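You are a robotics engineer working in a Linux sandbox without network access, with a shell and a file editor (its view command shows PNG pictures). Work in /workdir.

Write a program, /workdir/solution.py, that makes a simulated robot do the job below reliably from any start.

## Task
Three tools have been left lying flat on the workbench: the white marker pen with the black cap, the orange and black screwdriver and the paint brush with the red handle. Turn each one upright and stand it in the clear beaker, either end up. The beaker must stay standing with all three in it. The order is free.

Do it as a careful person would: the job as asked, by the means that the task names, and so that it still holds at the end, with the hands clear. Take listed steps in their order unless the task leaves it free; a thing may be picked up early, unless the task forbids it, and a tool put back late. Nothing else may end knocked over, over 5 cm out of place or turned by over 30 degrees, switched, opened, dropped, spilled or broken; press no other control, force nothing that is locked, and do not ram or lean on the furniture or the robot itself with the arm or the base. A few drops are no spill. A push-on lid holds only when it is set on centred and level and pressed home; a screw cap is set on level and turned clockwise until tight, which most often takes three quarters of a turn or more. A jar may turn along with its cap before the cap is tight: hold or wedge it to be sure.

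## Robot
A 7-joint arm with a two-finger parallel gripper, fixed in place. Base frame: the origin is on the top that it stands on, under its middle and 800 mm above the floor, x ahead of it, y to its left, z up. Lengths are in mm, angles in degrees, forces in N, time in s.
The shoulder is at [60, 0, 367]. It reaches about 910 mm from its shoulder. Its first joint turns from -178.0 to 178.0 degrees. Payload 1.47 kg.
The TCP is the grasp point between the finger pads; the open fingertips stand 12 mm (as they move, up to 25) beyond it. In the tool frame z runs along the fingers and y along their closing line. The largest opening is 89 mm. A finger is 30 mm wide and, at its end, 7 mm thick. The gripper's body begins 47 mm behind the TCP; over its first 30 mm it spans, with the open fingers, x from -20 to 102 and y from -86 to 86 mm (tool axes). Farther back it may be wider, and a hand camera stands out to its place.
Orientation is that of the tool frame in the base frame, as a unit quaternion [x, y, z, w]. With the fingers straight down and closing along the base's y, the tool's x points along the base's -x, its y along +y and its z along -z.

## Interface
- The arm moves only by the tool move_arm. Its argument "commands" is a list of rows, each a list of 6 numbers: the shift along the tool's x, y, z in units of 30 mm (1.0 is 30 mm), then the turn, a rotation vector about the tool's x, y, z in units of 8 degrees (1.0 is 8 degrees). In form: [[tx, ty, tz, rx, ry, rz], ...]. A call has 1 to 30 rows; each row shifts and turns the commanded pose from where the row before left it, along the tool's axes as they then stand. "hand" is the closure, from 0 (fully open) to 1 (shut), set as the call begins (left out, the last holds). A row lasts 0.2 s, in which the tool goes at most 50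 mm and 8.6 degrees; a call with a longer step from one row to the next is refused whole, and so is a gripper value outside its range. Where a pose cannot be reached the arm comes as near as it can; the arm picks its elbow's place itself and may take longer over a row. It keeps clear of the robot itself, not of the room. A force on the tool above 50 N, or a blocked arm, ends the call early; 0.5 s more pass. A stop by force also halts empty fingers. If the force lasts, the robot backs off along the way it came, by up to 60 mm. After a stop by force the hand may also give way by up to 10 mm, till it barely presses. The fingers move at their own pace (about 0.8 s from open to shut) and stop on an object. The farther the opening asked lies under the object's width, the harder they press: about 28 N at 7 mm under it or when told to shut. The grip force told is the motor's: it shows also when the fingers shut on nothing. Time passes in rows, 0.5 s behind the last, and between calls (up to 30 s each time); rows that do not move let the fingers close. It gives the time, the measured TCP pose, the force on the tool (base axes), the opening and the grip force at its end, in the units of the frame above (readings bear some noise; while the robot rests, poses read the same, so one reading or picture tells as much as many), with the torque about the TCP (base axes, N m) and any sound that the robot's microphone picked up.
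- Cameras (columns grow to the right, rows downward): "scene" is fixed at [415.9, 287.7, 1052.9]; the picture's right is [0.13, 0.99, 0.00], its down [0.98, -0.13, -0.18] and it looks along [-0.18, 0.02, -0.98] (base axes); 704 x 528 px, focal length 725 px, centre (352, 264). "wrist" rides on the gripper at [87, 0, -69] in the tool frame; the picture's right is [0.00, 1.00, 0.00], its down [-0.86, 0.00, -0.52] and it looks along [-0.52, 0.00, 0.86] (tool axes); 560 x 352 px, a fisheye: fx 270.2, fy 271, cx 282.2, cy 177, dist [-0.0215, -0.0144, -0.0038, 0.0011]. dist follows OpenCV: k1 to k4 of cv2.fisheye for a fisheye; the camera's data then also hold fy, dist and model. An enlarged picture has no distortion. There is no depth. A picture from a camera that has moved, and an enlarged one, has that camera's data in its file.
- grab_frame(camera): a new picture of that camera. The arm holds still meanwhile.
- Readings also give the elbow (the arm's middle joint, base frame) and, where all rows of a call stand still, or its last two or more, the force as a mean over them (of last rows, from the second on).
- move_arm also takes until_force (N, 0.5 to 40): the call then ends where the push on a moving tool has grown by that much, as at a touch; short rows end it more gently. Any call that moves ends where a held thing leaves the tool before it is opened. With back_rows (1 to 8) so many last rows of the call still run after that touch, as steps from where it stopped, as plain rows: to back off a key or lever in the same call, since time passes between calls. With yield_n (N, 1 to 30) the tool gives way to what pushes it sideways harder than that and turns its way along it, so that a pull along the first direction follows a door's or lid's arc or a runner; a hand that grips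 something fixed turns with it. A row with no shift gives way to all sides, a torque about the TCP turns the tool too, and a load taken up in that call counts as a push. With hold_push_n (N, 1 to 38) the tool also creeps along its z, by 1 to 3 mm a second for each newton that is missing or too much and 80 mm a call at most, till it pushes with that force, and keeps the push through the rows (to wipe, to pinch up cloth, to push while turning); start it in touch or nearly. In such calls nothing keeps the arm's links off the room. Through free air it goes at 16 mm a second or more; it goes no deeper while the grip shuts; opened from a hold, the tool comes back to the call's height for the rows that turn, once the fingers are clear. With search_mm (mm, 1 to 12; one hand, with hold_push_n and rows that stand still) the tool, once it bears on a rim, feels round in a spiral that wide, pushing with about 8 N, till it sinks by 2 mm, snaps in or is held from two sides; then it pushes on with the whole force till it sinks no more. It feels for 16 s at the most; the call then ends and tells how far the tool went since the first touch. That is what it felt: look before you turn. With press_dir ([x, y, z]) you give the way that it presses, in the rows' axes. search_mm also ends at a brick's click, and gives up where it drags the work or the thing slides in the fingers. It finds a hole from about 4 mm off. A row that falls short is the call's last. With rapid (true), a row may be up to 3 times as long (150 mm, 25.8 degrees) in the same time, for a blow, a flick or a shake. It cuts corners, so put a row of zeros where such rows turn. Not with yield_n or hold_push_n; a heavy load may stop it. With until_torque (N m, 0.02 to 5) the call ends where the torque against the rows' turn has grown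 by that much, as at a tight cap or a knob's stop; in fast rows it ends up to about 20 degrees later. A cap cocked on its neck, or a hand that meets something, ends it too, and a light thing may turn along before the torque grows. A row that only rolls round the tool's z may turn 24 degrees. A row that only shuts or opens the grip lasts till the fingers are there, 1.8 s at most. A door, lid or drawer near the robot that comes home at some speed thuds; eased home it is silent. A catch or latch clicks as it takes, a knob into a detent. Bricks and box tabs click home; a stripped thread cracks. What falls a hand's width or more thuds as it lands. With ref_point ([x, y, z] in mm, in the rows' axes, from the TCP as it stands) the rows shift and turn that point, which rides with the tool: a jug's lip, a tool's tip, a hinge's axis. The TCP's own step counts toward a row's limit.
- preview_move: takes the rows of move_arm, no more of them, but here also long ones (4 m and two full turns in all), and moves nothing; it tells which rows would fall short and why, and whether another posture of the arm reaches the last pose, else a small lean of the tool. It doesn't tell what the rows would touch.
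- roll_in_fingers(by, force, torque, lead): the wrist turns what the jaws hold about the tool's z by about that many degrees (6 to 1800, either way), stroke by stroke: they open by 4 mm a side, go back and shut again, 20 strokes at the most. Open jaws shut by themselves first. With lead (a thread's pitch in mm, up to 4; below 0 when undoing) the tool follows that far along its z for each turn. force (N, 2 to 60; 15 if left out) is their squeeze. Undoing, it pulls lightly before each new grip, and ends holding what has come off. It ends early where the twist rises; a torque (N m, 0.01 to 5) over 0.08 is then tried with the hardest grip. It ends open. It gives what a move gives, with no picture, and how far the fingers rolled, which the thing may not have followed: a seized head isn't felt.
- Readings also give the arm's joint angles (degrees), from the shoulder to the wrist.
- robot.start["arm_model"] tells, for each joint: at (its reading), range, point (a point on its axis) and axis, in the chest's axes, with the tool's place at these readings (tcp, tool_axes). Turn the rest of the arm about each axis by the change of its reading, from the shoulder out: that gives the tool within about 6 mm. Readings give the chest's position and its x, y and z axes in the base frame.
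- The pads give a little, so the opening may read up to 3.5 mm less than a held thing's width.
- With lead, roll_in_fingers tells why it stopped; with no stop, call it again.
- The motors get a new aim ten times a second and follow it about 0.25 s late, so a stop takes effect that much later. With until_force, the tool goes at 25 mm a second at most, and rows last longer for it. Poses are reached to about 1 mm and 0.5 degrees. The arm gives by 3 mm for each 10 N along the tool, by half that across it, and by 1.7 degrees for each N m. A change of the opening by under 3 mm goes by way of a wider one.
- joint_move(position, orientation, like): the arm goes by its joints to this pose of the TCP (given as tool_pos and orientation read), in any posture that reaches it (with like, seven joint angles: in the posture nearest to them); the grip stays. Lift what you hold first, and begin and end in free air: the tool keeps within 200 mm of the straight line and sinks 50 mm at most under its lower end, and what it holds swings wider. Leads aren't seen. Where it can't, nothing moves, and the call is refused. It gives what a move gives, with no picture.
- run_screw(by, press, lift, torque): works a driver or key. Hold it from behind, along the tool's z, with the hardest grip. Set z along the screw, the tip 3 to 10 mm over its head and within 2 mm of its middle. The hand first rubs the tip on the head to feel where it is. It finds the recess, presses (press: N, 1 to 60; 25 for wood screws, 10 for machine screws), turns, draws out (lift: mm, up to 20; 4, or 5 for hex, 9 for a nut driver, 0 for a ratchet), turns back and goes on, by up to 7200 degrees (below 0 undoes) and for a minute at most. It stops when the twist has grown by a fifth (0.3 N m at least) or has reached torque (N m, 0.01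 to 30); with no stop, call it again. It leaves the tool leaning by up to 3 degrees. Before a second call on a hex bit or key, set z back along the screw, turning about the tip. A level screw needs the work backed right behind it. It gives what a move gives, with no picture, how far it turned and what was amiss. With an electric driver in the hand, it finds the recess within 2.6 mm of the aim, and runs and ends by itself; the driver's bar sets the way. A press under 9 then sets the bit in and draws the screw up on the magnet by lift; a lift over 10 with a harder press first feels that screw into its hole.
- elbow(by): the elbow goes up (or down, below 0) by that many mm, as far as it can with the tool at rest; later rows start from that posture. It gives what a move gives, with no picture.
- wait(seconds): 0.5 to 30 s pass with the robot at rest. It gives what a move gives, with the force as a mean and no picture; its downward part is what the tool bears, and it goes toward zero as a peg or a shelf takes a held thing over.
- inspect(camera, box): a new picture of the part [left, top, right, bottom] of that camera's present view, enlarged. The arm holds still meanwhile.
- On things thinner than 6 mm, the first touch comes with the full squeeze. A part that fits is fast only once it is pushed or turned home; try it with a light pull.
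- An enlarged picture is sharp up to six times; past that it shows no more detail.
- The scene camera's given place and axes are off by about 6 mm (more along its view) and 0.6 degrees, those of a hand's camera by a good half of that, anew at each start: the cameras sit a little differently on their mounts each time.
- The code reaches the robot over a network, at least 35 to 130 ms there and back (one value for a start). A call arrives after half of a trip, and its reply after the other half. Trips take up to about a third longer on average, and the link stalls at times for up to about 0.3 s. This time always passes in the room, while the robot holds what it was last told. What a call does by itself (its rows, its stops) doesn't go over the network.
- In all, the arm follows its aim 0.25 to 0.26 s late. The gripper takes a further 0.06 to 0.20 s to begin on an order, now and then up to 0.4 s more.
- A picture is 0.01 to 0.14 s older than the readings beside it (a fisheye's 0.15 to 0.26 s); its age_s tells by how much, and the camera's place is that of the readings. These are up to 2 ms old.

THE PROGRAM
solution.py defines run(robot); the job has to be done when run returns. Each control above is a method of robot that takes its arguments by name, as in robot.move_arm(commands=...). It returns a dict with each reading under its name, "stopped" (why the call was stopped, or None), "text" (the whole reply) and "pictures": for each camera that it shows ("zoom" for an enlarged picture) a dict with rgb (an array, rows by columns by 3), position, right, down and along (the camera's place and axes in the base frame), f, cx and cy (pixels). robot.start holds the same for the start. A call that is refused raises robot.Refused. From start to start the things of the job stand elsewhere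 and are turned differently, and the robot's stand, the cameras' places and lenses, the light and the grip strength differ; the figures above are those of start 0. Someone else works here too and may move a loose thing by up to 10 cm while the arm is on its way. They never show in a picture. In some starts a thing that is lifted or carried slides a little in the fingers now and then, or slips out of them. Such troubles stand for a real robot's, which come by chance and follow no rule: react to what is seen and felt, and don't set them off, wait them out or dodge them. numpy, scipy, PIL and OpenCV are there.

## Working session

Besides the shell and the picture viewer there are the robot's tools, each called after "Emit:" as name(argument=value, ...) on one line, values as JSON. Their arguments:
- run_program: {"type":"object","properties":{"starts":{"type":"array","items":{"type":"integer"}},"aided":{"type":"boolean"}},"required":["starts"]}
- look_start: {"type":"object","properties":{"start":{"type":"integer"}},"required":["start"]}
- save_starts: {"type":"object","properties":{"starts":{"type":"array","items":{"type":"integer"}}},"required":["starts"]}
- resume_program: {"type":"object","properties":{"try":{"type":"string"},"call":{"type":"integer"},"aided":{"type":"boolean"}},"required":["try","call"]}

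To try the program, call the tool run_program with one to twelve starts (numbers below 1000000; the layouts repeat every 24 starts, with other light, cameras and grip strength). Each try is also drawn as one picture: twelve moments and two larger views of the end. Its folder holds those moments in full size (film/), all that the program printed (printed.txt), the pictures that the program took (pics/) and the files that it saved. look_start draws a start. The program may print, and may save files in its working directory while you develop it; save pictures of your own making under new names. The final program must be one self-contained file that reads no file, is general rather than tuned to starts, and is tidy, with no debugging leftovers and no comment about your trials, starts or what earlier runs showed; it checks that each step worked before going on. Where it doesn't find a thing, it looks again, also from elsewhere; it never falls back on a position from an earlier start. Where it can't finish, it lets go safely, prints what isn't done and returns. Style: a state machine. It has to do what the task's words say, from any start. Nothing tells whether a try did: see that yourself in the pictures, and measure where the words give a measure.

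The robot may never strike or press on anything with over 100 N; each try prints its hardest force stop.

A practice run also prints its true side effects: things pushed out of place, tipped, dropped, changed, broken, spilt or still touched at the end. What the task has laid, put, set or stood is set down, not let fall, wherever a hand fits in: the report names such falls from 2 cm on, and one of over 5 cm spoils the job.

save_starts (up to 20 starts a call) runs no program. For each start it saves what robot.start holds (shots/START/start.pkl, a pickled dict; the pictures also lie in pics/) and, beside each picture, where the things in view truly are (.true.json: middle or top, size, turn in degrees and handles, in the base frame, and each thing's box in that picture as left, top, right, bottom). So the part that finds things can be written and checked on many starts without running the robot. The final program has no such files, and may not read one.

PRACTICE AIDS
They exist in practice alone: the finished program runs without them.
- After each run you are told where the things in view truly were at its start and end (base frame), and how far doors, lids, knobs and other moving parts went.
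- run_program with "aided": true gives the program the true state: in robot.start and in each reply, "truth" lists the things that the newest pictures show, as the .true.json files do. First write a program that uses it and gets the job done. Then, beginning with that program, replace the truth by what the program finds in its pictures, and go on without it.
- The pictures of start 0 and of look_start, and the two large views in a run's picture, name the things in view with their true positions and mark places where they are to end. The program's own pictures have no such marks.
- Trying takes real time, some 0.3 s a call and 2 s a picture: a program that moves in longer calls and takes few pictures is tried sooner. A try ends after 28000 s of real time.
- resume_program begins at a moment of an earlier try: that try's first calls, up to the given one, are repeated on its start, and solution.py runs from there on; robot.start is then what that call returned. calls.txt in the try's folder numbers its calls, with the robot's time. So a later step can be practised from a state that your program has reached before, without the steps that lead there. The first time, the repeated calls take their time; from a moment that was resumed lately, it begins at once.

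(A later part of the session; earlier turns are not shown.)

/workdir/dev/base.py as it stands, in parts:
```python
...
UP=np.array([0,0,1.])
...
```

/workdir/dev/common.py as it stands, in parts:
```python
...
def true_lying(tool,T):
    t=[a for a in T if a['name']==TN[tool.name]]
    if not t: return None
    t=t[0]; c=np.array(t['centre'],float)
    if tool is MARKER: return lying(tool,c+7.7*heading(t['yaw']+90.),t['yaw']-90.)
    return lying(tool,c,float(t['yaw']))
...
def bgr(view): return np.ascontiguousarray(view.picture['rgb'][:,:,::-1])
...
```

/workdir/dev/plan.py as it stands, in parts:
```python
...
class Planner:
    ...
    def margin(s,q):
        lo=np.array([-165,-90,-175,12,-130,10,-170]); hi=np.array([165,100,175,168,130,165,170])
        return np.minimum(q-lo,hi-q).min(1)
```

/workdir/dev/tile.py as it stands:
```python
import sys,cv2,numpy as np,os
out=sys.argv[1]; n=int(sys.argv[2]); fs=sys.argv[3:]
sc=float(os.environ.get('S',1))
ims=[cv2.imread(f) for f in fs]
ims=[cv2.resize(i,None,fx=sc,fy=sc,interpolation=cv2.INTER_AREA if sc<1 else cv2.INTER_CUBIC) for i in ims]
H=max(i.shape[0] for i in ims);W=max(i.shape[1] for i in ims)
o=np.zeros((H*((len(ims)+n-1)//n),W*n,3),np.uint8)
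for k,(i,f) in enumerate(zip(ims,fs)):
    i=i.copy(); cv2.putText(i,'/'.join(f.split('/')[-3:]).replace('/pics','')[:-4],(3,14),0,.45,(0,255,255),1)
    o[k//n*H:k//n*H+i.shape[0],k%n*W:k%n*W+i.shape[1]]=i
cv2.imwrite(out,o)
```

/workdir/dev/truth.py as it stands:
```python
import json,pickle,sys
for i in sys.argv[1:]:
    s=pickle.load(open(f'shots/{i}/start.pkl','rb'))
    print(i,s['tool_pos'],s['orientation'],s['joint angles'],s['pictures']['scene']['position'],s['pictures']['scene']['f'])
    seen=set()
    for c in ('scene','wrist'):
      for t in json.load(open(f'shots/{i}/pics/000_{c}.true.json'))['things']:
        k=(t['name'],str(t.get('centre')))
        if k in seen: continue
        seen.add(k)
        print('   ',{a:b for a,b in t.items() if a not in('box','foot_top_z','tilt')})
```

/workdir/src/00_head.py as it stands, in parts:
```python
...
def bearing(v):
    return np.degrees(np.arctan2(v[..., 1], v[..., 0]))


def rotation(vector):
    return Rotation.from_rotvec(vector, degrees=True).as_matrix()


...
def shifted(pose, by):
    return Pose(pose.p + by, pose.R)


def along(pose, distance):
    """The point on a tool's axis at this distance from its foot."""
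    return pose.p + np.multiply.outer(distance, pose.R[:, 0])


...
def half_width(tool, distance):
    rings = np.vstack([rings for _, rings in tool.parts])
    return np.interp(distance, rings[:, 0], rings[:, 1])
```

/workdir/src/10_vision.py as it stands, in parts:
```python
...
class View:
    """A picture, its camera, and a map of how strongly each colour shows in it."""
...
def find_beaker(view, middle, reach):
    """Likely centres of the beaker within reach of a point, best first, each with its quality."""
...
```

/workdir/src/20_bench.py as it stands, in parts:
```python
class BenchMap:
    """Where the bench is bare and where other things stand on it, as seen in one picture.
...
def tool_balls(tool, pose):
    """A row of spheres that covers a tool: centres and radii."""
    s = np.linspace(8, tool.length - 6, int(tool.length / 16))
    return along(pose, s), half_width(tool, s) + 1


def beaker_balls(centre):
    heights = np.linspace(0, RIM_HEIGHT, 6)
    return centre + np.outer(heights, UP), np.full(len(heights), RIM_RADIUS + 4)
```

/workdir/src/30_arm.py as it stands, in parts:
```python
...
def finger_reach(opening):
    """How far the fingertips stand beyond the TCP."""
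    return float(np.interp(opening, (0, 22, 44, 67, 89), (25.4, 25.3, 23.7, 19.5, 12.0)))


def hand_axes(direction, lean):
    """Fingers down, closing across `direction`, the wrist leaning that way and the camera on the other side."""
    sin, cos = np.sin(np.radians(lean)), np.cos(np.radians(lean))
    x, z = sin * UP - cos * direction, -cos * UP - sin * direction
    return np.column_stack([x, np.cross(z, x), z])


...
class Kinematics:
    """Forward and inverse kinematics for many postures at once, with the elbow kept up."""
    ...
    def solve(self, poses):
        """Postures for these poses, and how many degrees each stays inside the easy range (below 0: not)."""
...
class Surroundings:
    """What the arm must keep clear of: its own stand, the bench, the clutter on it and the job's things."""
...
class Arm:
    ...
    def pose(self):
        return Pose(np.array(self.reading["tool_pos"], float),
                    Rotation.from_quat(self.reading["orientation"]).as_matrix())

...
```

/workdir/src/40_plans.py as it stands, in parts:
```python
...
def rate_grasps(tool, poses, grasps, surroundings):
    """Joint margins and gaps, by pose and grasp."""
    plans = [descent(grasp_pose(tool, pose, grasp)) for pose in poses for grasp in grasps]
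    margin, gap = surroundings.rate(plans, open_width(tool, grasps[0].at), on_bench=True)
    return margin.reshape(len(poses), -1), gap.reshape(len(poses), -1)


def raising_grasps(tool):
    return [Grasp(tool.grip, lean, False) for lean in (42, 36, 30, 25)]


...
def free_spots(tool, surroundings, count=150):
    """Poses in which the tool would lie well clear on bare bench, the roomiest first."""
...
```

```bash
cd /workdir; cat src/40_plans.py dev/common.py dev/t_plan.py dev/base.py
```

```text
# ---------------------------------------------------------------- plans

Grasp = namedtuple("Grasp", "at lean flipped")    # flipped: the wrist's side is the foot's, not the top's
LOOK_HEIGHT = 115.0


def grip_width(tool, at):
    return 2 * half_width(tool, at)


def open_width(tool, at):
    return min(grip_width(tool, at) + 24, 76.0)


def grasp_pose(tool, pose, grasp):
    """The hand's pose with the pads round a lying tool and their lowest corner just off the bench."""
    direction = pose.R[:, 0] * (-1 if grasp.flipped else 1)
    R = hand_axes(direction, grasp.lean)
    gap = max(1.3, tool.rest - 12)
    slope = np.tan(np.radians(grasp.lean)) + 1e-9
    ahead = np.clip((tool.rest - gap) * (1 / slope - slope) / 2, -14, 14)
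    corner = along(pose, grasp.at) * [1, 1, 0] + ahead * direction + gap * UP
    return Pose(corner - R @ [-15 * np.sign(slope), 0, finger_reach(grip_width(tool, grasp.at))], R)


def descent(hand):
    """The poses by which the hand comes down to a grasp, or goes up from it in reverse."""
    return [shifted(hand, height * UP) for height in (LOOK_HEIGHT, 70, 30, 0)]


def rate_grasps(tool, poses, grasps, surroundings):
    """Joint margins and gaps, by pose and grasp."""
    plans = [descent(grasp_pose(tool, pose, grasp)) for pose in poses for grasp in grasps]
    margin, gap = surroundings.rate(plans, open_width(tool, grasps[0].at), on_bench=True)
    return margin.reshape(len(poses), -1), gap.reshape(len(poses), -1)


def raising_grasps(tool):
    return [Grasp(tool.grip, lean, False) for lean in (42, 36, 30, 25)]


def plan_raising(tool, pose, surroundings, least_gap=12):
    """A grasp from which the tool can be stood up, or None."""
    grasps = raising_grasps(tool)
    (margin,), (gap,) = rate_grasps(tool, [pose], grasps, surroundings)
    easy = (margin > 3) & (gap > least_gap)
    return grasps[np.argmax(easy)] if easy.any() else None


def free_spots(tool, surroundings, count=150):
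    """Poses in which the tool would lie well clear on bare bench, the roomiest first."""
    bench = surroundings.bench
    middles = bench.grid[::6, ::6][bench.room[::6, ::6] > 40]
    distance = np.linalg.norm(middles - surroundings.kinematics.shoulder, axis=1)
    middles = middles[(distance > 300) & (distance < 680)]
    angles = np.arange(0, 360, 15.0)
    s = np.linspace(0, tool.length, 9)
    points = middles[:, None, None] + (s - tool.length / 2)[:, None] * heading(angles)[:, None]
    room = bench.look_up(bench.room, points)
    for x, y, radius, _ in surroundings.posts:
        room = np.minimum(room, np.hypot(points[..., 0] - x, points[..., 1] - y) - radius - 15)
    for centres, radii in surroundings.things:
        room = np.minimum(room, (np.linalg.norm(points[..., None, :2] - centres[:, :2], axis=-1) - radii).min(-1))
    room = (room - half_width(tool, s)).min(2)
    ranked = np.argsort(-room.ravel())[:int((room > 12).sum())]
    spread = ranked[np.unique((np.linspace(0, 1, count) ** 2 * (len(ranked) - 1)).astype(int))] if len(ranked) else []
    return [(lying(tool, middles[i // len(angles)], angles[i % len(angles)]), room.flat[i]) for i in spread]


def plan_relaying(tool, pose, surroundings):
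    """A grasp and a new place for a tool that cannot be stood up from where it lies, or None."""
    grasps = [Grasp(at, lean, flipped) for at in tool.balance
              for flipped in (False, True) for lean in (-40, -25, -12, 0, 12, 25, 40)]
    (margin,), (gap,) = rate_grasps(tool, [pose], grasps, surroundings)
    merit = np.minimum(margin, 15) + np.minimum(gap, 25) - [
        abs(grasp.lean) / 5 + 8 * tool.balance.index(grasp.at) for grasp in grasps]
    usable = [i for i in np.argsort(-merit) if margin[i] > -4 and gap[i] > -3][:5]
    spots = free_spots(tool, surroundings)
    if not usable or not spots:
        return None
    places, room = zip(*spots)
    next_margin, next_gap = rate_grasps(tool, places, raising_grasps(tool)[:2], surroundings)
    ease = np.where((next_margin > 6) & (next_gap > 18),
                    np.minimum(next_margin, 20) / 2 + np.minimum(next_gap, 40) / 2, -np.inf).max(1)
    ease += np.minimum(room, 55) - [np.linalg.norm(along(place, tool.length / 2) - along(pose, tool.length / 2)) / 30
                                    + angle_between(place.R, pose.R) / 20 for place in places]
    good = [i for i in np.argsort(-ease)[:40] if np.isfinite(ease[i])]
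    if not good:
        return None
    put_margin, put_gap = rate_grasps(tool, [places[i] for i in good], [grasps[i] for i in usable], surroundings)
    total = np.where((put_margin > 3) & (put_gap > 12), ease[good][:, None] + merit[usable], -np.inf)
    place, grasp = np.unravel_index(np.argmax(total), total.shape)
    return (grasps[usable[grasp]], places[good[place]]) if np.isfinite(total.max()) else None


def camera_over(point, angle):
    """The hand's pose with its camera at this point, looking straight down."""
    R = hand_axes(heading(angle), CAMERA_LEAN)
    return Pose(point - R @ CAMERA, R)


def standing(foot, lean, side):
    """A tool's pose with its foot here, leaning by the level vector `lean` (degrees), the hand toward `side`."""
    upright = np.column_stack([UP, np.cross(heading(side), UP), heading(side)])
    return Pose(foot, rotation(np.cross(UP, lean)) @ upright)


import sys,glob,pickle,json,time,os
for f in sorted(glob.glob('/workdir/src/*.py')): exec(compile(open(f).read(),f,'exec'))
np.set_printoptions(linewidth=200,suppress=True,precision=2)
TN={'screwdriver':'cross screwdriver','marker pen':'marker pen','paint brush':'grease brush'}
def true_lying(tool,T):
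    t=[a for a in T if a['name']==TN[tool.name]]
    if not t: return None
    t=t[0]; c=np.array(t['centre'],float)
    if tool is MARKER: return lying(tool,c+7.7*heading(t['yaw']+90.),t['yaw']-90.)
    return lying(tool,c,float(t['yaw']))
def draw_tool(im,view,tool,pose,col=(0,255,0)):
    P,N,C=outline(tool,pose,view.camera.p)
    for q in view.project(pose.p+P@pose.R.T):
        if np.abs(q).max()<3000: cv2.circle(im,(int(round(q[0]*8)),int(round(q[1]*8))),8,col,-1,cv2.LINE_AA,3)
def draw_pts(im,view,P,col=(0,255,0)):
    for q in view.project(P):
        if np.abs(q).max()<3000: cv2.circle(im,(int(round(q[0]*8)),int(round(q[1]*8))),8,col,-1,cv2.LINE_AA,3)
def bgr(view): return np.ascontiguousarray(view.picture['rgb'][:,:,::-1])
def load_pic(f):
    d=json.load(open(f[:-4]+'.json')); d['rgb']=cv2.imread(f)[:,:,::-1]
    return d
def sheet(ims,n,out,sc=1):
    ims=[cv2.resize(i,None,fx=sc,fy=sc,interpolation=cv2.INTER_AREA) for i in ims]
    H=max(i.shape[0] for i in ims);W=max(i.shape[1] for i in ims)
    o=np.zeros((H*((len(ims)+n-1)//n),W*n,3),np.uint8)
    for k,i in enumerate(ims): o[k//n*H:k//n*H+i.shape[0],k%n*W:k%n*W+i.shape[1]]=i
    cv2.imwrite(out,o)
exec(open('/workdir/dev/common.py').read())
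ims=[]
for i in sys.argv[1:]:
    s=pickle.load(open(f'shots/{i}/start.pkl','rb')); T=json.load(open(f'shots/{i}/pics/000_scene.true.json'))['things']
    v=View(s['pictures']['scene']); im=bgr(v)
    b=np.array([a for a in T if a['name']=='lab beaker'][0]['centre'],float)*[1,1,0]
    b2=find_beaker(v,b,60)[0][0]; v.camera=shifted(v.camera,b-b2)
    tools=[SCREWDRIVER,MARKER,BRUSH]; P={t:true_lying(t,T) for t in tools}
    M=BenchMap(v,[beaker_balls(b)]+[tool_balls(t,P[t]) for t in tools]); K=Kinematics(s)
    for t in tools:
        t0=time.time()
        S=Surroundings(K,M,b,[tool_balls(o,P[o]) for o in tools if o is not t])
        g=plan_raising(t,P[t],S); r=None
        if g is None:
            r=plan_relaying(t,P[t],S)
            if r: draw_tool(im,v,t,r[1],(255,0,255)); r=(r[0],r[1].p,bearing(r[1].R[:,0]))
        print(i,t.name,g,r,'%.1fs'%(time.time()-t0))
        P[t]=standing(b+[8,0,3],np.array([5.,0,0]),0.)
    ims.append(im)
sheet(ims[:12],4,'dev/t.png',.7)
import numpy as np, cv2, pickle, json, time, os
from scipy.spatial.transform import Rotation as Rot
UP=np.array([0,0,1.])
def unit(v):
    v=np.asarray(v,float); return v/np.linalg.norm(v)
def pose_of(r):
    return np.array(r['tool_pos'],float), Rot.from_quat(r['orientation']).as_matrix()
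def frame(z,x):
    z=unit(z); x=unit(x-z*(np.dot(x,z))); return np.column_stack([x,np.cross(z,x),z])
def rows_between(p0,R0,p1,R1,step=30.,turn=7.):
    rv=Rot.from_matrix(R0.T@R1).as_rotvec()
    n=max(1,int(np.ceil(max(np.linalg.norm(p1-p0)/step,np.degrees(np.linalg.norm(rv))/turn))))
    rows=[]
    for k in range(n):
        Rk=R0@Rot.from_rotvec(rv*k/n).as_matrix()
        rows.append(list(Rk.T@(p1-p0)/n/30)+list(np.degrees(rv)/n/8))
    return [[float(a) for a in r] for r in rows]
class Arm:
    def __init__(s,robot):
        s.robot=robot; s.r=robot.start; s.log=[]
    def keep(s,r,tag=''):
        if 'tool_pos' in r: s.r=r
        s.log.append((tag,r)); return r
    def go(s,p,R=None,step=30.,turn=7.,tag='',**kw):
        p0,R0=pose_of(s.r)
        R=R0 if R is None else R
        rows=rows_between(p0,R0,np.array(p,float),R,step,turn)
        for k in range(0,len(rows),30):
            r=s.keep(s.robot.move_arm(commands=rows[k:k+30],**kw),tag)
            if r['stopped']: print('stopped',r['stopped']); break
        p1,R1=pose_of(s.r)
        print(tag,'t',s.r['t'],'err',np.round(p1-p,1),round(np.degrees(Rot.from_matrix(R.T@R1).magnitude()),2),'F',r['force'],'w',r['gripper_width'],r['joint angles'],list(r.get('pictures',{})))
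        return r
    def hand(s,c,n=1,tag='hand'):
        r=s.keep(s.robot.move_arm(commands=[[0]*6]*n,hand=c),tag)
        print(tag,'t',r['t'],r['tool_pos'],'w',r['gripper_width'],'gf',r['grip_force'],'F',r['force'],r['stopped'])
        return r
    def save(s,name='log.pkl'):
        pickle.dump(s.log,open(name,'wb'))
def project(cam,P):
    d=np.asarray(P,float)-cam['position']
    x,y,z=d@cam['right'],d@cam['down'],d@cam['along']
    if cam.get('model')=='fisheye':
        r=np.hypot(x,y)+1e-9; th=np.arctan2(r,z); k=cam['dist']
        td=th*(1+k[0]*th**2+k[1]*th**4+k[2]*th**6+k[3]*th**8)
        return np.stack([cam['cx']+cam['f']*td*x/r,cam['cy']+cam['fy']*td*y/r],-1)
    return np.stack([cam['cx']+cam['f']*x/z,cam['cy']+cam.get('fy',cam['f'])*y/z],-1)
def thing(r,name):
    t=r['truth']
    for a in t:
        if a['name']==name: return a
```

View /workdir/start0/pics/000_scene.png

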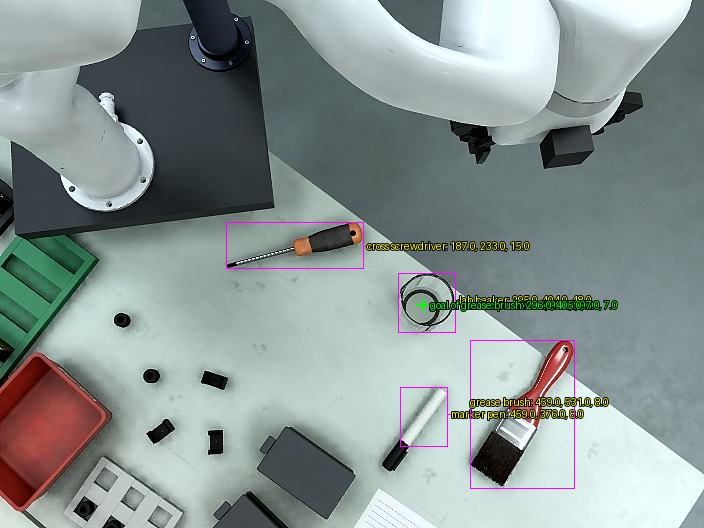

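```bash
cd /workdir; ls shots/0/pics; S=0.6 python dev/tile.py dev/t.png 4 $(for i in 0 1 2 3 4 5 6 7 8 9 10 11; do echo shots/$i/pics/000_scene.png; done); python dev/truth.py 0 1 2 3 4 5 6 7 8 9 10 11 | head -80; cat shots/0/pics/000_scene.true.json | head -60
```

```text
000_scene.json
000_scene.png
000_scene.true.json
000_wrist.json
000_wrist.png
000_wrist.true.json
0 [185.7, 492.4, 371.9] [0.0, 1.0, 0.0, 0.0] [70.0, 6.0, 6.0, 102.4, -0.7, 71.7, -103.8] [ 415.9  287.7 1052.9] 725.3
    {'name': 'marker pen', 'centre': [459.0, 376.0, 8.0], 'size': [17.0, 17.0, 118.0], 'yaw': -135.0}
    {'name': 'lab beaker', 'centre': [295.0, 404.0, 48.0], 'size': [75.0, 71.0, 95.0], 'yaw': 62.0}
    {'name': 'cross screwdriver', 'centre': [187.0, 233.0, 15.0], 'size': [204.0, 34.0, 31.0], 'yaw': -83.0, 'handles': [[180.0, 289.0, 15.0]]}
    {'name': 'grease brush', 'centre': [459.0, 531.0, 8.0], 'size': [220.0, 51.0, 17.0], 'yaw': -42.0, 'handles': [[411.0, 574.0, 8.0]]}
1 [99.9, 468.4, 389.3] [0.0, 1.0, 0.0, 0.0] [79.0, -1.7, 6.0, 108.6, 0.2, 73.1, -95.0] [ 249.4  313.1 1095. ] 491.8
    {'name': 'marker pen', 'centre': [494.0, 411.0, 8.0], 'size': [17.0, 17.0, 118.0], 'yaw': -135.0}
    {'name': 'lab beaker', 'centre': [378.0, 334.0, 48.0], 'size': [75.0, 71.0, 95.0], 'yaw': 74.0}
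    {'name': 'cross screwdriver', 'centre': [242.0, 260.0, 15.0], 'size': [204.0, 34.0, 31.0], 'yaw': 140.0, 'handles': [[285.0, 224.0, 15.0]]}
    {'name': 'grease brush', 'centre': [529.0, 594.0, 8.0], 'size': [220.0, 51.0, 17.0], 'yaw': -73.0, 'handles': [[510.0, 656.0, 8.0]]}
2 [186.0, 376.9, 359.8] [0.0, 1.0, 0.0, 0.0] [65.5, -15.1, 5.4, 127.1, 1.5, 67.9, -109.8] [ 402.9  295.9 1120.8] 725.3
    {'name': 'marker pen', 'centre': [424.0, 340.0, 8.0], 'size': [17.0, 17.0, 118.0], 'yaw': -135.0}
    {'name': 'lab beaker', 'centre': [274.0, 141.0, 48.0], 'size': [75.0, 71.0, 95.0], 'yaw': 66.0}
    {'name': 'cross screwdriver', 'centre': [210.0, 286.0, 15.0], 'size': [204.0, 34.0, 31.0], 'yaw': 35.0, 'handles': [[164.0, 254.0, 15.0]]}
    {'name': 'grease brush', 'centre': [559.0, 524.0, 8.0], 'size': [220.0, 51.0, 17.0], 'yaw': 80.0, 'handles': [[548.0, 461.0, 8.0]]}
3 [204.1, 464.1, 407.3] [0.0, 1.0, 0.0, 0.0] [66.3, 1.2, 6.6, 102.3, -0.1, 76.5, -107.2] [567.6 195.3 995.3] 725.3
    {'name': 'marker pen', 'centre': [494.0, 411.0, 8.0], 'size': [17.0, 17.0, 118.0], 'yaw': -135.0}
    {'name': 'lab beaker', 'centre': [375.0, 500.0, 48.0], 'size': [75.0, 71.0, 95.0], 'yaw': -146.0}
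    {'name': 'cross screwdriver', 'centre': [185.0, 274.0, 15.0], 'size': [204.0, 34.0, 31.0], 'yaw': 15.0, 'handles': [[130.0, 259.0, 15.0]]}
    {'name': 'grease brush', 'centre': [505.0, 503.0, 8.0], 'size': [220.0, 51.0, 17.0], 'yaw': -45.0, 'handles': [[460.0, 549.0, 8.0]]}
4 [149.4, -421.4, 347.2] [0.0, 1.0, 0.0, 0.0] [-81.7, -8.1, 3.5, 122.4, 0.5, 65.7, 101.5] [ 390.8 -252.4 1102.3] 725.3
    {'name': 'marker pen', 'centre': [340.0, -424.0, 8.0], 'size': [17.0, 17.0, 118.0], 'yaw': 135.0}
    {'name': 'lab beaker', 'centre': [199.0, -324.0, 48.0], 'size': [75.0, 71.0, 95.0], 'yaw': 74.0}
    {'name': 'cross screwdriver', 'centre': [152.0, -169.0, 15.0], 'size': [204.0, 34.0, 31.0], 'yaw': 30.0, 'handles': [[103.0, -197.0, 15.0]]}
    {'name': 'grease brush', 'centre': [508.0, -441.0, 8.0], 'size': [220.0, 51.0, 17.0], 'yaw': -143.0, 'handles': [[559.0, -403.0, 8.0]]}
    {'name': 'housing lid', 'centre': [176.0, -459.0, 56.0], 'size': [125.0, 68.0, 7.0], 'yaw': 138.0}
    {'name': 'housing lid', 'centre': [103.0, -540.0, 56.0], 'size': [125.0, 68.0, 7.0], 'yaw': 130.0}
    {'name': 'module housing', 'centre': [180.0, -463.0, 26.0], 'size': [112.0, 66.0, 52.0], 'yaw': 138.0}
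    {'name': 'clip jaw', 'centre': [58.0, -396.0, 13.0], 'moves': 'turns', 'axis': [-1.0, 0.09, 0.0], 'pivot': [58.0, -396.0, 5.0], 'now': -0.0, 'shut_open': [0.0, 20.0]}
    {'name': 'mounting clip', 'centre': [57.0, -410.0, 10.0], 'size': [32.0, 18.0, 20.0], 'yaw': 85.0}
    {'name': 'module housing', 'centre': [106.0, -544.0, 26.0], 'size': [112.0, 66.0, 52.0], 'yaw': 130.0}
    {'name': 'mounting clip', 'centre': [64.0, -325.0, 10.0], 'size': [32.0, 18.0, 20.0], 'yaw': 155.0}
    {'name': 'clip jaw', 'centre': [51.0, -319.0, 13.0], 'moves': 'turns', 'axis': [-0.42, -0.91, 0.0], 'pivot': [51.0, -319.0, 5.0], 'now': -0.0, 'shut_open': [0.0, 20.0]}
    {'name': 'marker cap', 'centre': [304.0, -462.0, 8.0], 'size': [17.0, 20.0, 44.0], 'yaw': 135.0}
    {'name': 'mounting clip', 'centre': [-18.0, -385.0, 10.0], 'size': [32.0, 18.0, 20.0], 'yaw': -150.0}
    {'name': 'clip jaw', 'centre': [-30.0, -392.0, 13.0], 'moves': 'turns', 'axis': [0.5, -0.87, 0.0], 'pivot': [-30.0, -392.0, 5.0], 'now': -0.0, 'shut_open': [0.0, 20.0]}
    {'name': 'spacer', 'centre': [-25.0, -308.0, 8.0], 'size': [20.0, 20.0, 16.0], 'yaw': 175.0}
5 [381.9, 86.8, 360.0] [0.0, 1.0, 0.0, 0.0] [65.1, -38.4, -40.0, 136.7, -24.3, 75.9, -142.0] [ 443.   220.9 1096.8] 704.0
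    {'name': 'marker pen', 'centre': [459.0, 376.0, 8.0], 'size': [17.0, 17.0, 118.0], 'yaw': -135.0}
    {'name': 'lab beaker', 'centre': [235.0, 363.0, 48.0], 'size': [75.0, 71.0, 95.0], 'yaw': 66.0}
    {'name': 'cross screwdriver', 'centre': [247.0, 248.0, 15.0], 'size': [204.0, 34.0, 31.0], 'yaw': -135.0, 'handles': [[287.0, 288.0, 15.0]]}
    {'name': 'grease brush', 'centre': [511.0, 578.0, 8.0], 'size': [220.0, 51.0, 17.0], 'yaw': -34.0, 'handles': [[458.0, 613.0, 8.0]]}
    {'name': 'clip jaw', 'centre': [355.0, 87.0, 13.0], 'moves': 'turns', 'axis': [0.91, -0.42, 0.0], 'pivot': [355.0, 86.0, 5.0], 'now': -0.0, 'shut_open': [0.0, 20.0]}
    {'name': 'housing lid', 'centre': [495.0, 212.0, 56.0], 'size': [125.0, 68.0, 7.0], 'yaw': -132.0}
    {'name': 'clip jaw', 'centre': [432.0, 93.0, 13.0], 'moves': 'turns', 'axis': [-0.09, -1.0, 0.0], 'pivot': [431.0, 93.0, 5.0], 'now': -0.0, 'shut_open': [0.0, 20.0]}
    {'name': 'mounting clip', 'centre': [361.0, 99.0, 10.0], 'size': [32.0, 18.0, 20.0], 'yaw': -115.0}
    {'name': 'clip jaw', 'centre': [428.0, 6.0, 13.0], 'moves': 'turns', 'axis': [0.87, 0.5, 0.0], 'pivot': [428.0, 5.0, 5.0], 'now': -0.0, 'shut_open': [0.0, 20.0]}
    {'name': 'mounting clip', 'centre': [445.0, 92.0, 10.0], 'size': [32.0, 18.0, 20.0], 'yaw': 175.0}
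    {'name': 'mounting clip', 'centre': [421.0, 18.0, 10.0], 'size': [32.0, 18.0, 20.0], 'yaw': -60.0}
    {'name': 'spacer', 'centre': [343.0, 11.0, 8.0], 'size': [20.0, 20.0, 16.0], 'yaw': -95.0}
    {'name': 'housing lid', 'centre': [576.0, 138.0, 56.0], 'size': [125.0, 68.0, 7.0], 'yaw': -140.0}
    {'name': 'module housing', 'centre': [498.0, 216.0, 26.0], 'size': [112.0, 66.0, 52.0], 'yaw': -132.0}
    {'name': 'spacer', 'centre': [258.0, -25.0, 8.0], 'size': [20.0, 20.0, 16.0], 'yaw': -135.0}
    {'name': 'module housing', 'centre': [580.0, 142.0, 26.0], 'size': [112.0, 66.0, 52.0], 'yaw': -140.0}
6 [248.7, 311.9, 331.8] [0.0, 1.0, 0.0, 0.0] [50.7, -20.6, 7.3, 136.5, 2.9, 63.9, -123.7] [ 445.8  238.1 1062.3] 725.3
    {'name': 'marker pen', 'centre': [459.0, 376.0, 8.0], 'size': [17.0, 17.0, 118.0], 'yaw': -135.0}
    {'name': 'lab beaker', 'centre': [357.0, 444.0, 48.0], 'size': [75.0, 71.0, 95.0], 'yaw': -20.0}
    {'name': 'cross screwdriver', 'centre': [231.0, 302.0, 15.0], 'size': [204.0, 34.0, 31.0], 'yaw': -160.0, 'handles': [[284.0, 322.0, 15.0]]}
    {'name': 'grease brush', 'centre': [535.0, 518.0, 8.0], 'size': [220.0, 51.0, 17.0], 'yaw': -142.0, 'handles': [[586.0, 558.0, 8.0]]}
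    {'name': 'housing lid', 'centre': [495.0, 212.0, 56.0], 'size': [125.0, 68.0, 7.0], 'yaw': -132.0}
    {'name': 'mounting clip', 'centre': [361.0, 99.0, 10.0], 'size': [32.0, 18.0, 20.0], 'yaw': -115.0}
    {'name': 'clip jaw', 'centre': [355.0, 87.0, 13.0], 'moves': 'turns', 'axis': [0.91, -0.42, 0.0], 'pivot': [355.0, 86.0, 5.0], 'now': -0.0, 'shut_open': [0.0, 20.0]}
    {'name': 'marker cap', 'centre': [497.0, 339.0, 8.0], 'size': [17.0, 20.0, 44.0], 'yaw': -135.0}
    {'name': 'module housing', 'centre': [498.0, 216.0, 26.0], 'size': [112.0, 66.0, 52.0], 'yaw': -132.0}
    {'name': 'clip jaw', 'centre': [432.0, 93.0, 13.0], 'moves': 'turns', 'axis': [-0.09, -1.0, 0.0], 'pivot': [431.0, 93.0, 5.0], 'now': -0.0, 'shut_open': [0.0, 20.0]}
    {'name': 'mounting clip', 'centre': [445.0, 92.0, 10.0], 'size': [32.0, 18.0, 20.0], 'yaw': 175.0}
7 [379.4, 267.9, 405.8] [0.0, 1.0, 0.0, 0.0] [36.9, -12.2, 2.8, 116.9, 0.6, 75.3, -140.5] [ 400.3  526.6 1115.6] 493.5
    {'name': 'marker pen', 'centre': [494.0, 411.0, 8.0], 'size': [17.0, 17.0, 118.0], 'yaw': -135.0}
    {'name': 'lab beaker', 'centre': [391.0, 306.0, 48.0], 'size': [75.0, 71.0, 95.0], 'yaw': -156.0}
    {'name': 'cross screwdriver', 'centre': [222.0, 290.0, 15.0], 'size': [204.0, 34.0, 31.0], 'yaw': -126.0, 'handles': [[255.0, 336.0, 15.0]]}
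    {'name': 'grease brush', 'centre': [546.0, 618.0, 8.0], 'size': [220.0, 51.0, 17.0], 'yaw': 70.0, 'handles': [[524.0, 558.0, 8.0]]}
    {'name': 'housing lid', 'centre': [530.0, 247.0, 56.0], 'size': [125.0, 68.0, 7.0], 'yaw': -132.0}
    {'name': 'clip jaw', 'centre': [390.0, 122.0, 13.0], 'moves': 'turns', 'axis': [0.91, -0.42, 0.0], 'pivot': [390.0, 122.0, 5.0], 'now': -0.0, 'shut_open': [0.0, 20.0]}
    {'name': 'module housing', 'centre': [534.0, 251.0, 26.0], 'size': [112.0, 66.0, 52.0], 'yaw': -132.0}
    {'name': 'mounting clip', 'centre': [396.0, 134.0, 10.0], 'size': [32.0, 18.0, 20.0], 'yaw': -115.0}
    {'name': 'clip jaw', 'centre': [467.0, 129.0, 13.0], 'moves': 'turns', 'axis': [-0.09, -1.0, 0.0], 'pivot': [467.0, 129.0, 5.0], 'now': -0.0, 'shut_open': [0.0, 20.0]}
    {'name': 'housing lid', 'centre': [611.0, 173.0, 56.0], 'size': [125.0, 68.0, 7.0], 'yaw': -140.0}
    {'name': 'mounting clip', 'centre': [481.0, 127.0, 10.0], 'size': [32.0, 18.0, 20.0], 'yaw': 175.0}
    {'name': 'marker cap', 'centre': [533.0, 374.0, 8.0], 'size': [17.0, 20.0, 44.0], 'yaw': -135.0}
8 [355.7, 179.2, 389.0] [0.001, 1.0, 0.0, 0.0] [59.3, -28.5, -22.8, 131.3, -11.0, 75.5, -138.2] [ 615.8 -167.1  993.2] 687.1
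{"time_s": 0.0, "things": [{"name": "marker pen", "centre": [459.0, 376.0, 8.0], "size": [17.0, 17.0, 118.0], "yaw": -135.0, "tilt": 90, "foot_top_z": [-2.0, 18.0], "box": [400, 387, 447, 446]}, {"name": "lab beaker", "centre": [295.0, 404.0, 48.0], "size": [75.0, 71.0, 95.0], "yaw": 62.0, "tilt": 0, "foot_top_z": [0.0, 95.0], "box": [398, 273, 455, 332]}, {"name": "cross screwdriver", "centre": [187.0, 233.0, 15.0], "size": [204.0, 34.0, 31.0], "yaw": -83.0, "tilt": 0, "foot_top_z": [0.0, 31.0], "handles": [[180.0, 289.0, 15.0]], "box": [226, 222, 363, 268]}, {"name": "grease brush", "centre": [459.0, 531.0, 8.0], "size": [220.0, 51.0, 17.0], "yaw": -42.0, "tilt": 0, "foot_top_z": [0.0, 17.0], "handles": [[411.0, 574.0, 8.0]], "box": [470, 340, 574, 488]}]}
```

View /workdir/dev/t.png

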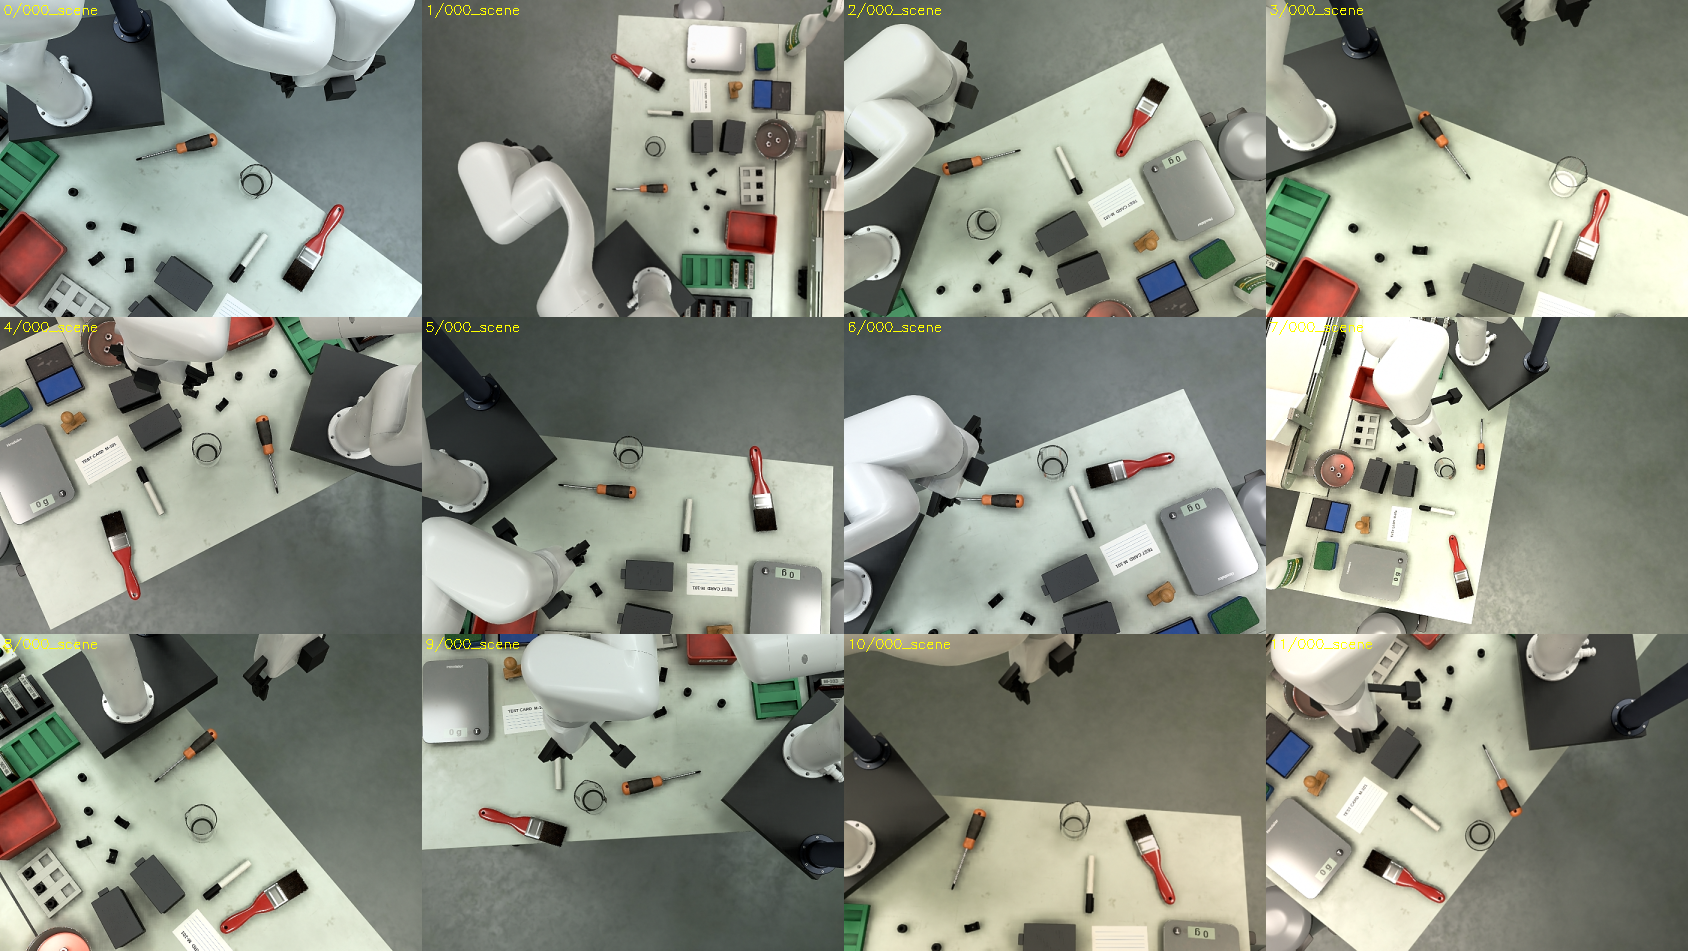

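```bash
cd /workdir; cat > dev/t_plan2.py <<'E'
exec(open('/workdir/dev/common.py').read())
for i,t in ((4,SCREWDRIVER),(5,SCREWDRIVER),(8,SCREWDRIVER),(9,SCREWDRIVER),(10,SCREWDRIVER),(5,BRUSH)):
    s=pickle.load(open(f'shots/{i}/start.pkl','rb')); T=json.load(open(f'shots/{i}/pics/000_scene.true.json'))['things']
    v=View(s['pictures']['scene']); im=bgr(v)
    b=np.array([a for a in T if a['name']=='lab beaker'][0]['centre'],float)*[1,1,0]
    b2=find_beaker(v,b,60)[0][0]; v.camera=shifted(v.camera,b-b2)
    tools=[SCREWDRIVER,MARKER,BRUSH]; P={t:true_lying(t,T) for t in tools}
    P={k:p for k,p in P.items() if p is not None}
    M=BenchMap(v,[beaker_balls(b)]+[tool_balls(t,P[t]) for t in P]); K=Kinematics(s)
    for bench in (M,None):
        S=Surroundings(K,bench,b,[tool_balls(o,P[o]) for o in P if o is not t])
        grasps = [Grasp(at, lean, flipped) for at in t.balance for flipped in (False, True) for lean in (-40, -25, -12, 0, 12, 25, 40)]
        (margin,), (gap,) = rate_grasps(t, [P[t]], grasps, S)
        print(i,t.name,'bench' if bench else 'none'); print(' m',margin.round(0)); print(' g',gap.round(0))
    S=Surroundings(K,M,b,[tool_balls(o,P[o]) for o in P if o is not t])
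    spots=free_spots(t,S); print(' spots',len(spots),[round(r) for _,r in spots[::15]])
    if spots:
        places, room = zip(*spots)
        nm, ng = rate_grasps(t, places, raising_grasps(t)[:2], S)
        print(' next ok',((nm>6)&(ng>18)).any(1).sum(), (nm>6).any(1).sum(), (ng>18).any(1).sum())
E
python dev/t_plan2.py
```

```text
4 screwdriver bench
 m [   8.   -1.   -8. -180. -180. -180. -180.   -4. -180. -180. -180. -180. -180.  -10.]
 g [ 10.   5.  -5. -28. -26. -20. -20. -20. -20. -26. -28.  -5.   5.  10.]
4 screwdriver none
 m [   8.   -1.   -8. -180. -180. -180. -180.   -4. -180. -180. -180. -180. -180.  -10.]
 g [ 10.   5.  -5. -28. -26. -20. -20. -20. -20. -26. -28.  -5.   5.  10.]
 spots 135 [52, 41, 38, 33, 28, 25, 22, 18, 15]
 next ok 4 16 73
5 screwdriver bench
 m [  56.   35.   15.   -5.  -27.  -54.  -85.  -85. -180. -180.   -5.   -6.   -7.   -8.]
 g [-20. -20. -20. -14.  -4.   6.   6.   6.   6.  -4. -13. -20. -20. -20.]
5 screwdriver none
 m [  56.   35.   15.   -5.  -27.  -54.  -85.  -85. -180. -180.   -5.   -6.   -7.   -8.]
 g [-20. -20. -20. -14.  -4.   6.   6.   6.   6.  -4. -13. -20. -20. -20.]
 spots 139 [48, 39, 35, 31, 28, 25, 22, 18, 16, 12]
 next ok 41 54 85
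8 screwdriver bench
 m [   9.   -1.   -9. -180. -180. -180. -180.  -10. -180. -180. -180. -180. -180.  -10.]
 g [  9.   9. -10. -39. -45. -45. -19. -19. -45. -45. -39. -10.   9.   9.]
8 screwdriver none
 m [   9.   -1.   -9. -180. -180. -180. -180.  -10. -180. -180. -180. -180. -180.  -10.]
 g [  9.   9. -10. -39. -45. -45. -19. -19. -45. -45. -39. -10.   9.   9.]
 spots 96 [37, 27, 21, 18, 17, 14, 13]
 next ok 3 13 42
9 screwdriver bench
 m [  53.   39.   19.   -2.  -23.  -49.  -79.  -79. -180. -180.   -5.   -7.   -8.   -8.]
 g [-24. -24. -24. -14.  13.  23.  23.  23.  23.  14.   6.  -0.  -6. -14.]
9 screwdriver none
 m [  53.   39.   19.   -2.  -23.  -49.  -79.  -79. -180. -180.   -5.   -7.   -8.   -8.]
 g [-24. -24. -24. -14.  13.  41.  23.  23.  57.  79.  71.  46.  20.  -9.]
 spots 138 [70, 56, 48, 39, 34, 29, 24, 21, 16, 13]
 next ok 8 20 47
10 screwdriver bench
 m [  25.   16.    4.  -16.   -3.   -4. -180.   -0.   -3.   -3.  -16.    2.    1.   -1.]
 g [ -4. -11. -20. -20. -15.  -9.  -4.  -4.  -9. -15. -20. -20. -11.  -4.]
10 screwdriver none
 m [  25.   16.    4.  -16.   -3.   -4. -180.   -0.   -3.   -3.  -16.    2.    1.   -1.]
 g [ -4. -11. -20. -20. -15.  -9.  -4.  -4.  -9. -15. -20. -20. -11.  -4.]
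 spots 140 [50, 42, 37, 33, 29, 26, 23, 19, 16, 13]
 next ok 37 61 85
5 paint brush bench
 m [-180. -180. -180. -180. -180. -180. -180. -180. -180. -180. -180. -180. -180. -180. -180. -180. -180. -180. -180. -180. -180. -180. -180. -180. -180. -180. -180. -180. -180. -180. -180. -180. -180.
 -180. -180. -180. -180. -180. -180. -180. -180. -180.]
 g [ 87.  96.  99.  96.  94.  85.  71.  71.  85.  94.  96.  99.  96.  87. 104. 112. 115. 110. 103.  95.  78.  78.  95. 103. 110. 115. 112. 104. 116. 130. 137. 131. 123. 115.  98.  98. 114. 123. 129.
 137. 130. 116.]
5 paint brush none
 m [-180. -180. -180. -180. -180. -180. -180. -180. -180. -180. -180. -180. -180. -180. -180. -180. -180. -180. -180. -180. -180. -180. -180. -180. -180. -180. -180. -180. -180. -180. -180. -180. -180.
 -180. -180. -180. -180. -180. -180. -180. -180. -180.]
 g [ 87.  96.  99.  96.  94.  85.  71.  71.  85.  94.  96.  99.  96.  87. 104. 112. 115. 110. 103.  95.  78.  78.  95. 103. 110. 115. 112. 104. 116. 130. 137. 131. 123. 115.  98.  98. 114. 123. 129.
 137. 130. 116.]
 spots 119 [47, 30, 27, 25, 22, 19, 16, 14]
 next ok 18 30 36
```

```bash
cd /workdir; python - <<'E'
import re
p='src/40_plans.py'; s=open(p).read()
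a=s.index('Grasp = namedtuple'); b=s.index('def descent')
s=s[:a]+'''# at: distance from the foot.  lean: of the wrist, along the tool and away from the camera.  roll: about the tool.
# flipped: the camera is on the side of the tool's top, not of its foot.
Grasp = namedtuple("Grasp", "at lean roll flipped")
LOOK_HEIGHT = 115.0


def grip_width(tool, at):
    return 2 * half_width(tool, at)


def open_width(tool, at):
    return min(grip_width(tool, at) + 22, 72.0)


def pad_depth(tool, grasp):
    """How far the pads' lowest corner can reach under the tool's axis and stay just off the bench."""
    roll = np.radians(abs(grasp.roll))
    return min((tool.rest - 1.3 - (open_width(tool, grasp.at) / 2 + 6) * np.sin(roll)) / np.cos(roll), 12.0)


def grasp_pose(tool, pose, grasp):
    """The hand's pose with the pads round a lying tool."""
    direction = pose.R[:, 0] * (-1 if grasp.flipped else 1)
    roll = rotation(pose.R[:, 0] * grasp.roll)
    R = roll @ hand_axes(direction, grasp.lean)
    depth, slope = pad_depth(tool, grasp), np.tan(np.radians(grasp.lean)) + 1e-9
    ahead = np.clip(depth * (1 / slope - slope) / 2, -14, 14)
    corner = along(pose, grasp.at) + ahead * direction - depth * roll @ UP
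    return Pose(corner - R @ [-15 * np.sign(slope), 0, finger_reach(grip_width(tool, grasp.at))], R)


'''+s[b:]
open(p,'w').write(s)
E
cat > dev/t_plan2.py <<'E'
exec(open('/workdir/dev/common.py').read())
Kinematics.HIGH[3]=177
for i,t in ((4,SCREWDRIVER),(5,SCREWDRIVER),(8,SCREWDRIVER),(9,SCREWDRIVER),(10,SCREWDRIVER),(5,BRUSH)):
    s=pickle.load(open(f'shots/{i}/start.pkl','rb')); T=json.load(open(f'shots/{i}/pics/000_scene.true.json'))['things']
    b=np.array([a for a in T if a['name']=='lab beaker'][0]['centre'],float)*[1,1,0]
    tools=[SCREWDRIVER,MARKER,BRUSH]; P={t:true_lying(t,T) for t in tools}
    P={k:p for k,p in P.items() if p is not None}
    K=Kinematics(s)
    S=Surroundings(K,None,b,[tool_balls(o,P[o]) for o in P if o is not t])
    grasps = [Grasp(at, lean, roll,flipped) for at in ((30,58,88,120,140) if t is SCREWDRIVER else t.balance) for flipped in (False, True) for lean in (-40, -25, -12, 0, 12, 25, 40) for roll in (-20,-12,-6,0,6,12,20)]
    grasps=[g for g in grasps if pad_depth(t,g)>(5 if t is SCREWDRIVER else 2)]
    t0=time.time()
    (margin,), (gap,) = rate_grasps(t, [P[t]], grasps, S)
    print(i,t.name,len(grasps),time.time()-t0, P[t].p,bearing(P[t].R[:,0]))
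    for k in np.argsort(-np.minimum(margin,gap))[:6]: print('   ',grasps[k],margin[k].round(),gap[k].round(),K.solve([grasp_pose(t,P[t],grasps[k])])[0].round())
E
python dev/t_plan2.py
```

```text
4 screwdriver 406 1.0366466045379639 [  63.67 -220.     15.3 ] 29.999999999999996
    Grasp(at=30, lean=-40, roll=12, flipped=False) 25.0 35.0 [[-101.   27.    0.  148.   32.   46.   23.]]
    Grasp(at=30, lean=-40, roll=6, flipped=False) 21.0 29.0 [[-102.   26.    0.  150.   38.   43.   13.]]
    Grasp(at=58, lean=-40, roll=12, flipped=False) 21.0 21.0 [[-96.  25.   0. 151.  38.  44.  21.]]
    Grasp(at=30, lean=-40, roll=0, flipped=False) 19.0 24.0 [[-104.   25.    0.  152.   44.   42.    2.]]
    Grasp(at=140, lean=-40, roll=20, flipped=True) 24.0 19.0 [[-28.  28.   0. 149. -34.  47. -33.]]
    Grasp(at=140, lean=40, roll=20, flipped=False) 23.0 19.0 [[-28.  28.   0. 149. -34.  47. 147.]]
5 screwdriver 406 0.9310848712921143 [319.12 320.12  15.3 ] -135.0
    Grasp(at=140, lean=-40, roll=-20, flipped=False) 45.0 34.0 [[ 43.  36.   0. 129.  16.  59. -23.]]
    Grasp(at=120, lean=-25, roll=-20, flipped=False) 33.0 32.0 [[ 43.  28.   0. 139.  25.  43. -30.]]
    Grasp(at=140, lean=-25, roll=-20, flipped=False) 31.0 44.0 [[ 43.  26.   0. 143.  26.  41. -31.]]
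    Grasp(at=140, lean=-25, roll=-12, flipped=False) 28.0 37.0 [[ 47.  25.   0. 144.  19.  38. -19.]]
    Grasp(at=140, lean=-40, roll=-12, flipped=False) 45.0 26.0 [[ 46.  35.   0. 129.  12.  57. -13.]]
    Grasp(at=140, lean=-25, roll=-6, flipped=False) 26.0 32.0 [[ 50.  25.   0. 144.  13.  36.  -8.]]
8 screwdriver 406 0.8867607116699219 [222.88 141.75  15.3 ] -86.0
    Grasp(at=58, lean=-40, roll=-12, flipped=False) 21.0 22.0 [[ 46.  25.   0. 151. -32.  44. -21.]]
    Grasp(at=30, lean=-40, roll=-12, flipped=False) 25.0 20.0 [[ 51.  27.   0. 148. -27.  46. -22.]]
    Grasp(at=120, lean=40, roll=-20, flipped=True) 18.0 36.0 [[ 33.  26.   0. 154. -38.  44. 150.]]
    Grasp(at=120, lean=-40, roll=-20, flipped=False) 18.0 36.0 [[ 33.  26.   0. 154. -38.  44. -30.]]
    Grasp(at=140, lean=40, roll=-20, flipped=False) 18.0 41.0 [[ -25.   26.    0.  154.   38.   44. -150.]]
    Grasp(at=140, lean=-40, roll=-20, flipped=True) 18.0 41.0 [[-25.  26.   0. 154.  38.  44.  30.]]
9 screwdriver 406 0.9492354393005371 [333.04 347.56  15.3 ] -124.0
    Grasp(at=140, lean=-40, roll=-20, flipped=False) 55.0 39.0 [[ 44.  40.   0. 119.   8.  65. -26.]]
    Grasp(at=140, lean=-40, roll=20, flipped=False) 52.0 38.0 [[ 60.  39.   0. 122. -14.  63.  23.]]
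    Grasp(at=140, lean=-40, roll=-12, flipped=False) 52.0 38.0 [[ 47.  39.   0. 121.   4.  62. -16.]]
    Grasp(at=140, lean=-40, roll=12, flipped=False) 51.0 38.0 [[ 57.  38.   0. 123. -10.  61.  13.]]
    Grasp(at=140, lean=-40, roll=-6, flipped=False) 50.0 38.0 [[ 49.  38.   0. 122.   0.  60.  -9.]]
    Grasp(at=140, lean=-40, roll=0, flipped=False) 50.0 37.0 [[ 52.  38.   0. 123.  -3.  60.  -2.]]
10 screwdriver 406 0.9152498245239258 [153.95 285.5   15.3 ] -58.00000000000001
    Grasp(at=140, lean=-25, roll=-20, flipped=False) 26.0 30.0 [[ 55.  24.   0. 148. -25.  39. -47.]]
    Grasp(at=140, lean=25, roll=-20, flipped=True) 26.0 30.0 [[ 55.  24.   0. 148. -25.  39. 133.]]
    Grasp(at=140, lean=40, roll=-20, flipped=False) 22.0 57.0 [[  19.   28.    0.  148.   52.   46. -146.]]
    Grasp(at=140, lean=-40, roll=-20, flipped=True) 22.0 57.0 [[ 19.  28.   0. 148.  52.  46.  34.]]
    Grasp(at=140, lean=40, roll=-20, flipped=True) 26.0 21.0 [[ 64.  31.   0. 141. -32.  51. 144.]]
    Grasp(at=140, lean=-40, roll=-20, flipped=False) 32.0 21.0 [[ 64.  31.   0. 141. -32.  51. -36.]]
5 paint brush 126 0.2897679805755615 [419.81 639.51   8.5 ] -34.00000000000001
    Grasp(at=78.0, lean=0, roll=6, flipped=False) 24.0 114.0 [[ 55.  76.   0.  46.   0.  52. -92.]]
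    Grasp(at=78.0, lean=0, roll=6, flipped=True) 23.0 113.0 [[54. 77.  0. 46.  0. 52. 88.]]
    Grasp(at=33.0, lean=0, roll=6, flipped=True) 23.0 134.0 [[58. 77.  0. 46. -0. 52. 92.]]
    Grasp(at=33.0, lean=0, roll=6, flipped=False) 23.0 135.0 [[ 58.  77.   0.  46.  -0.  52. -88.]]
    Grasp(at=33.0, lean=12, roll=6, flipped=False) 23.0 130.0 [[  55.   77.    0.   45.   15.   53. -100.]]
    Grasp(at=33.0, lean=-12, roll=6, flipped=True) 23.0 130.0 [[55. 77.  0. 45. 15. 53. 80.]]
```

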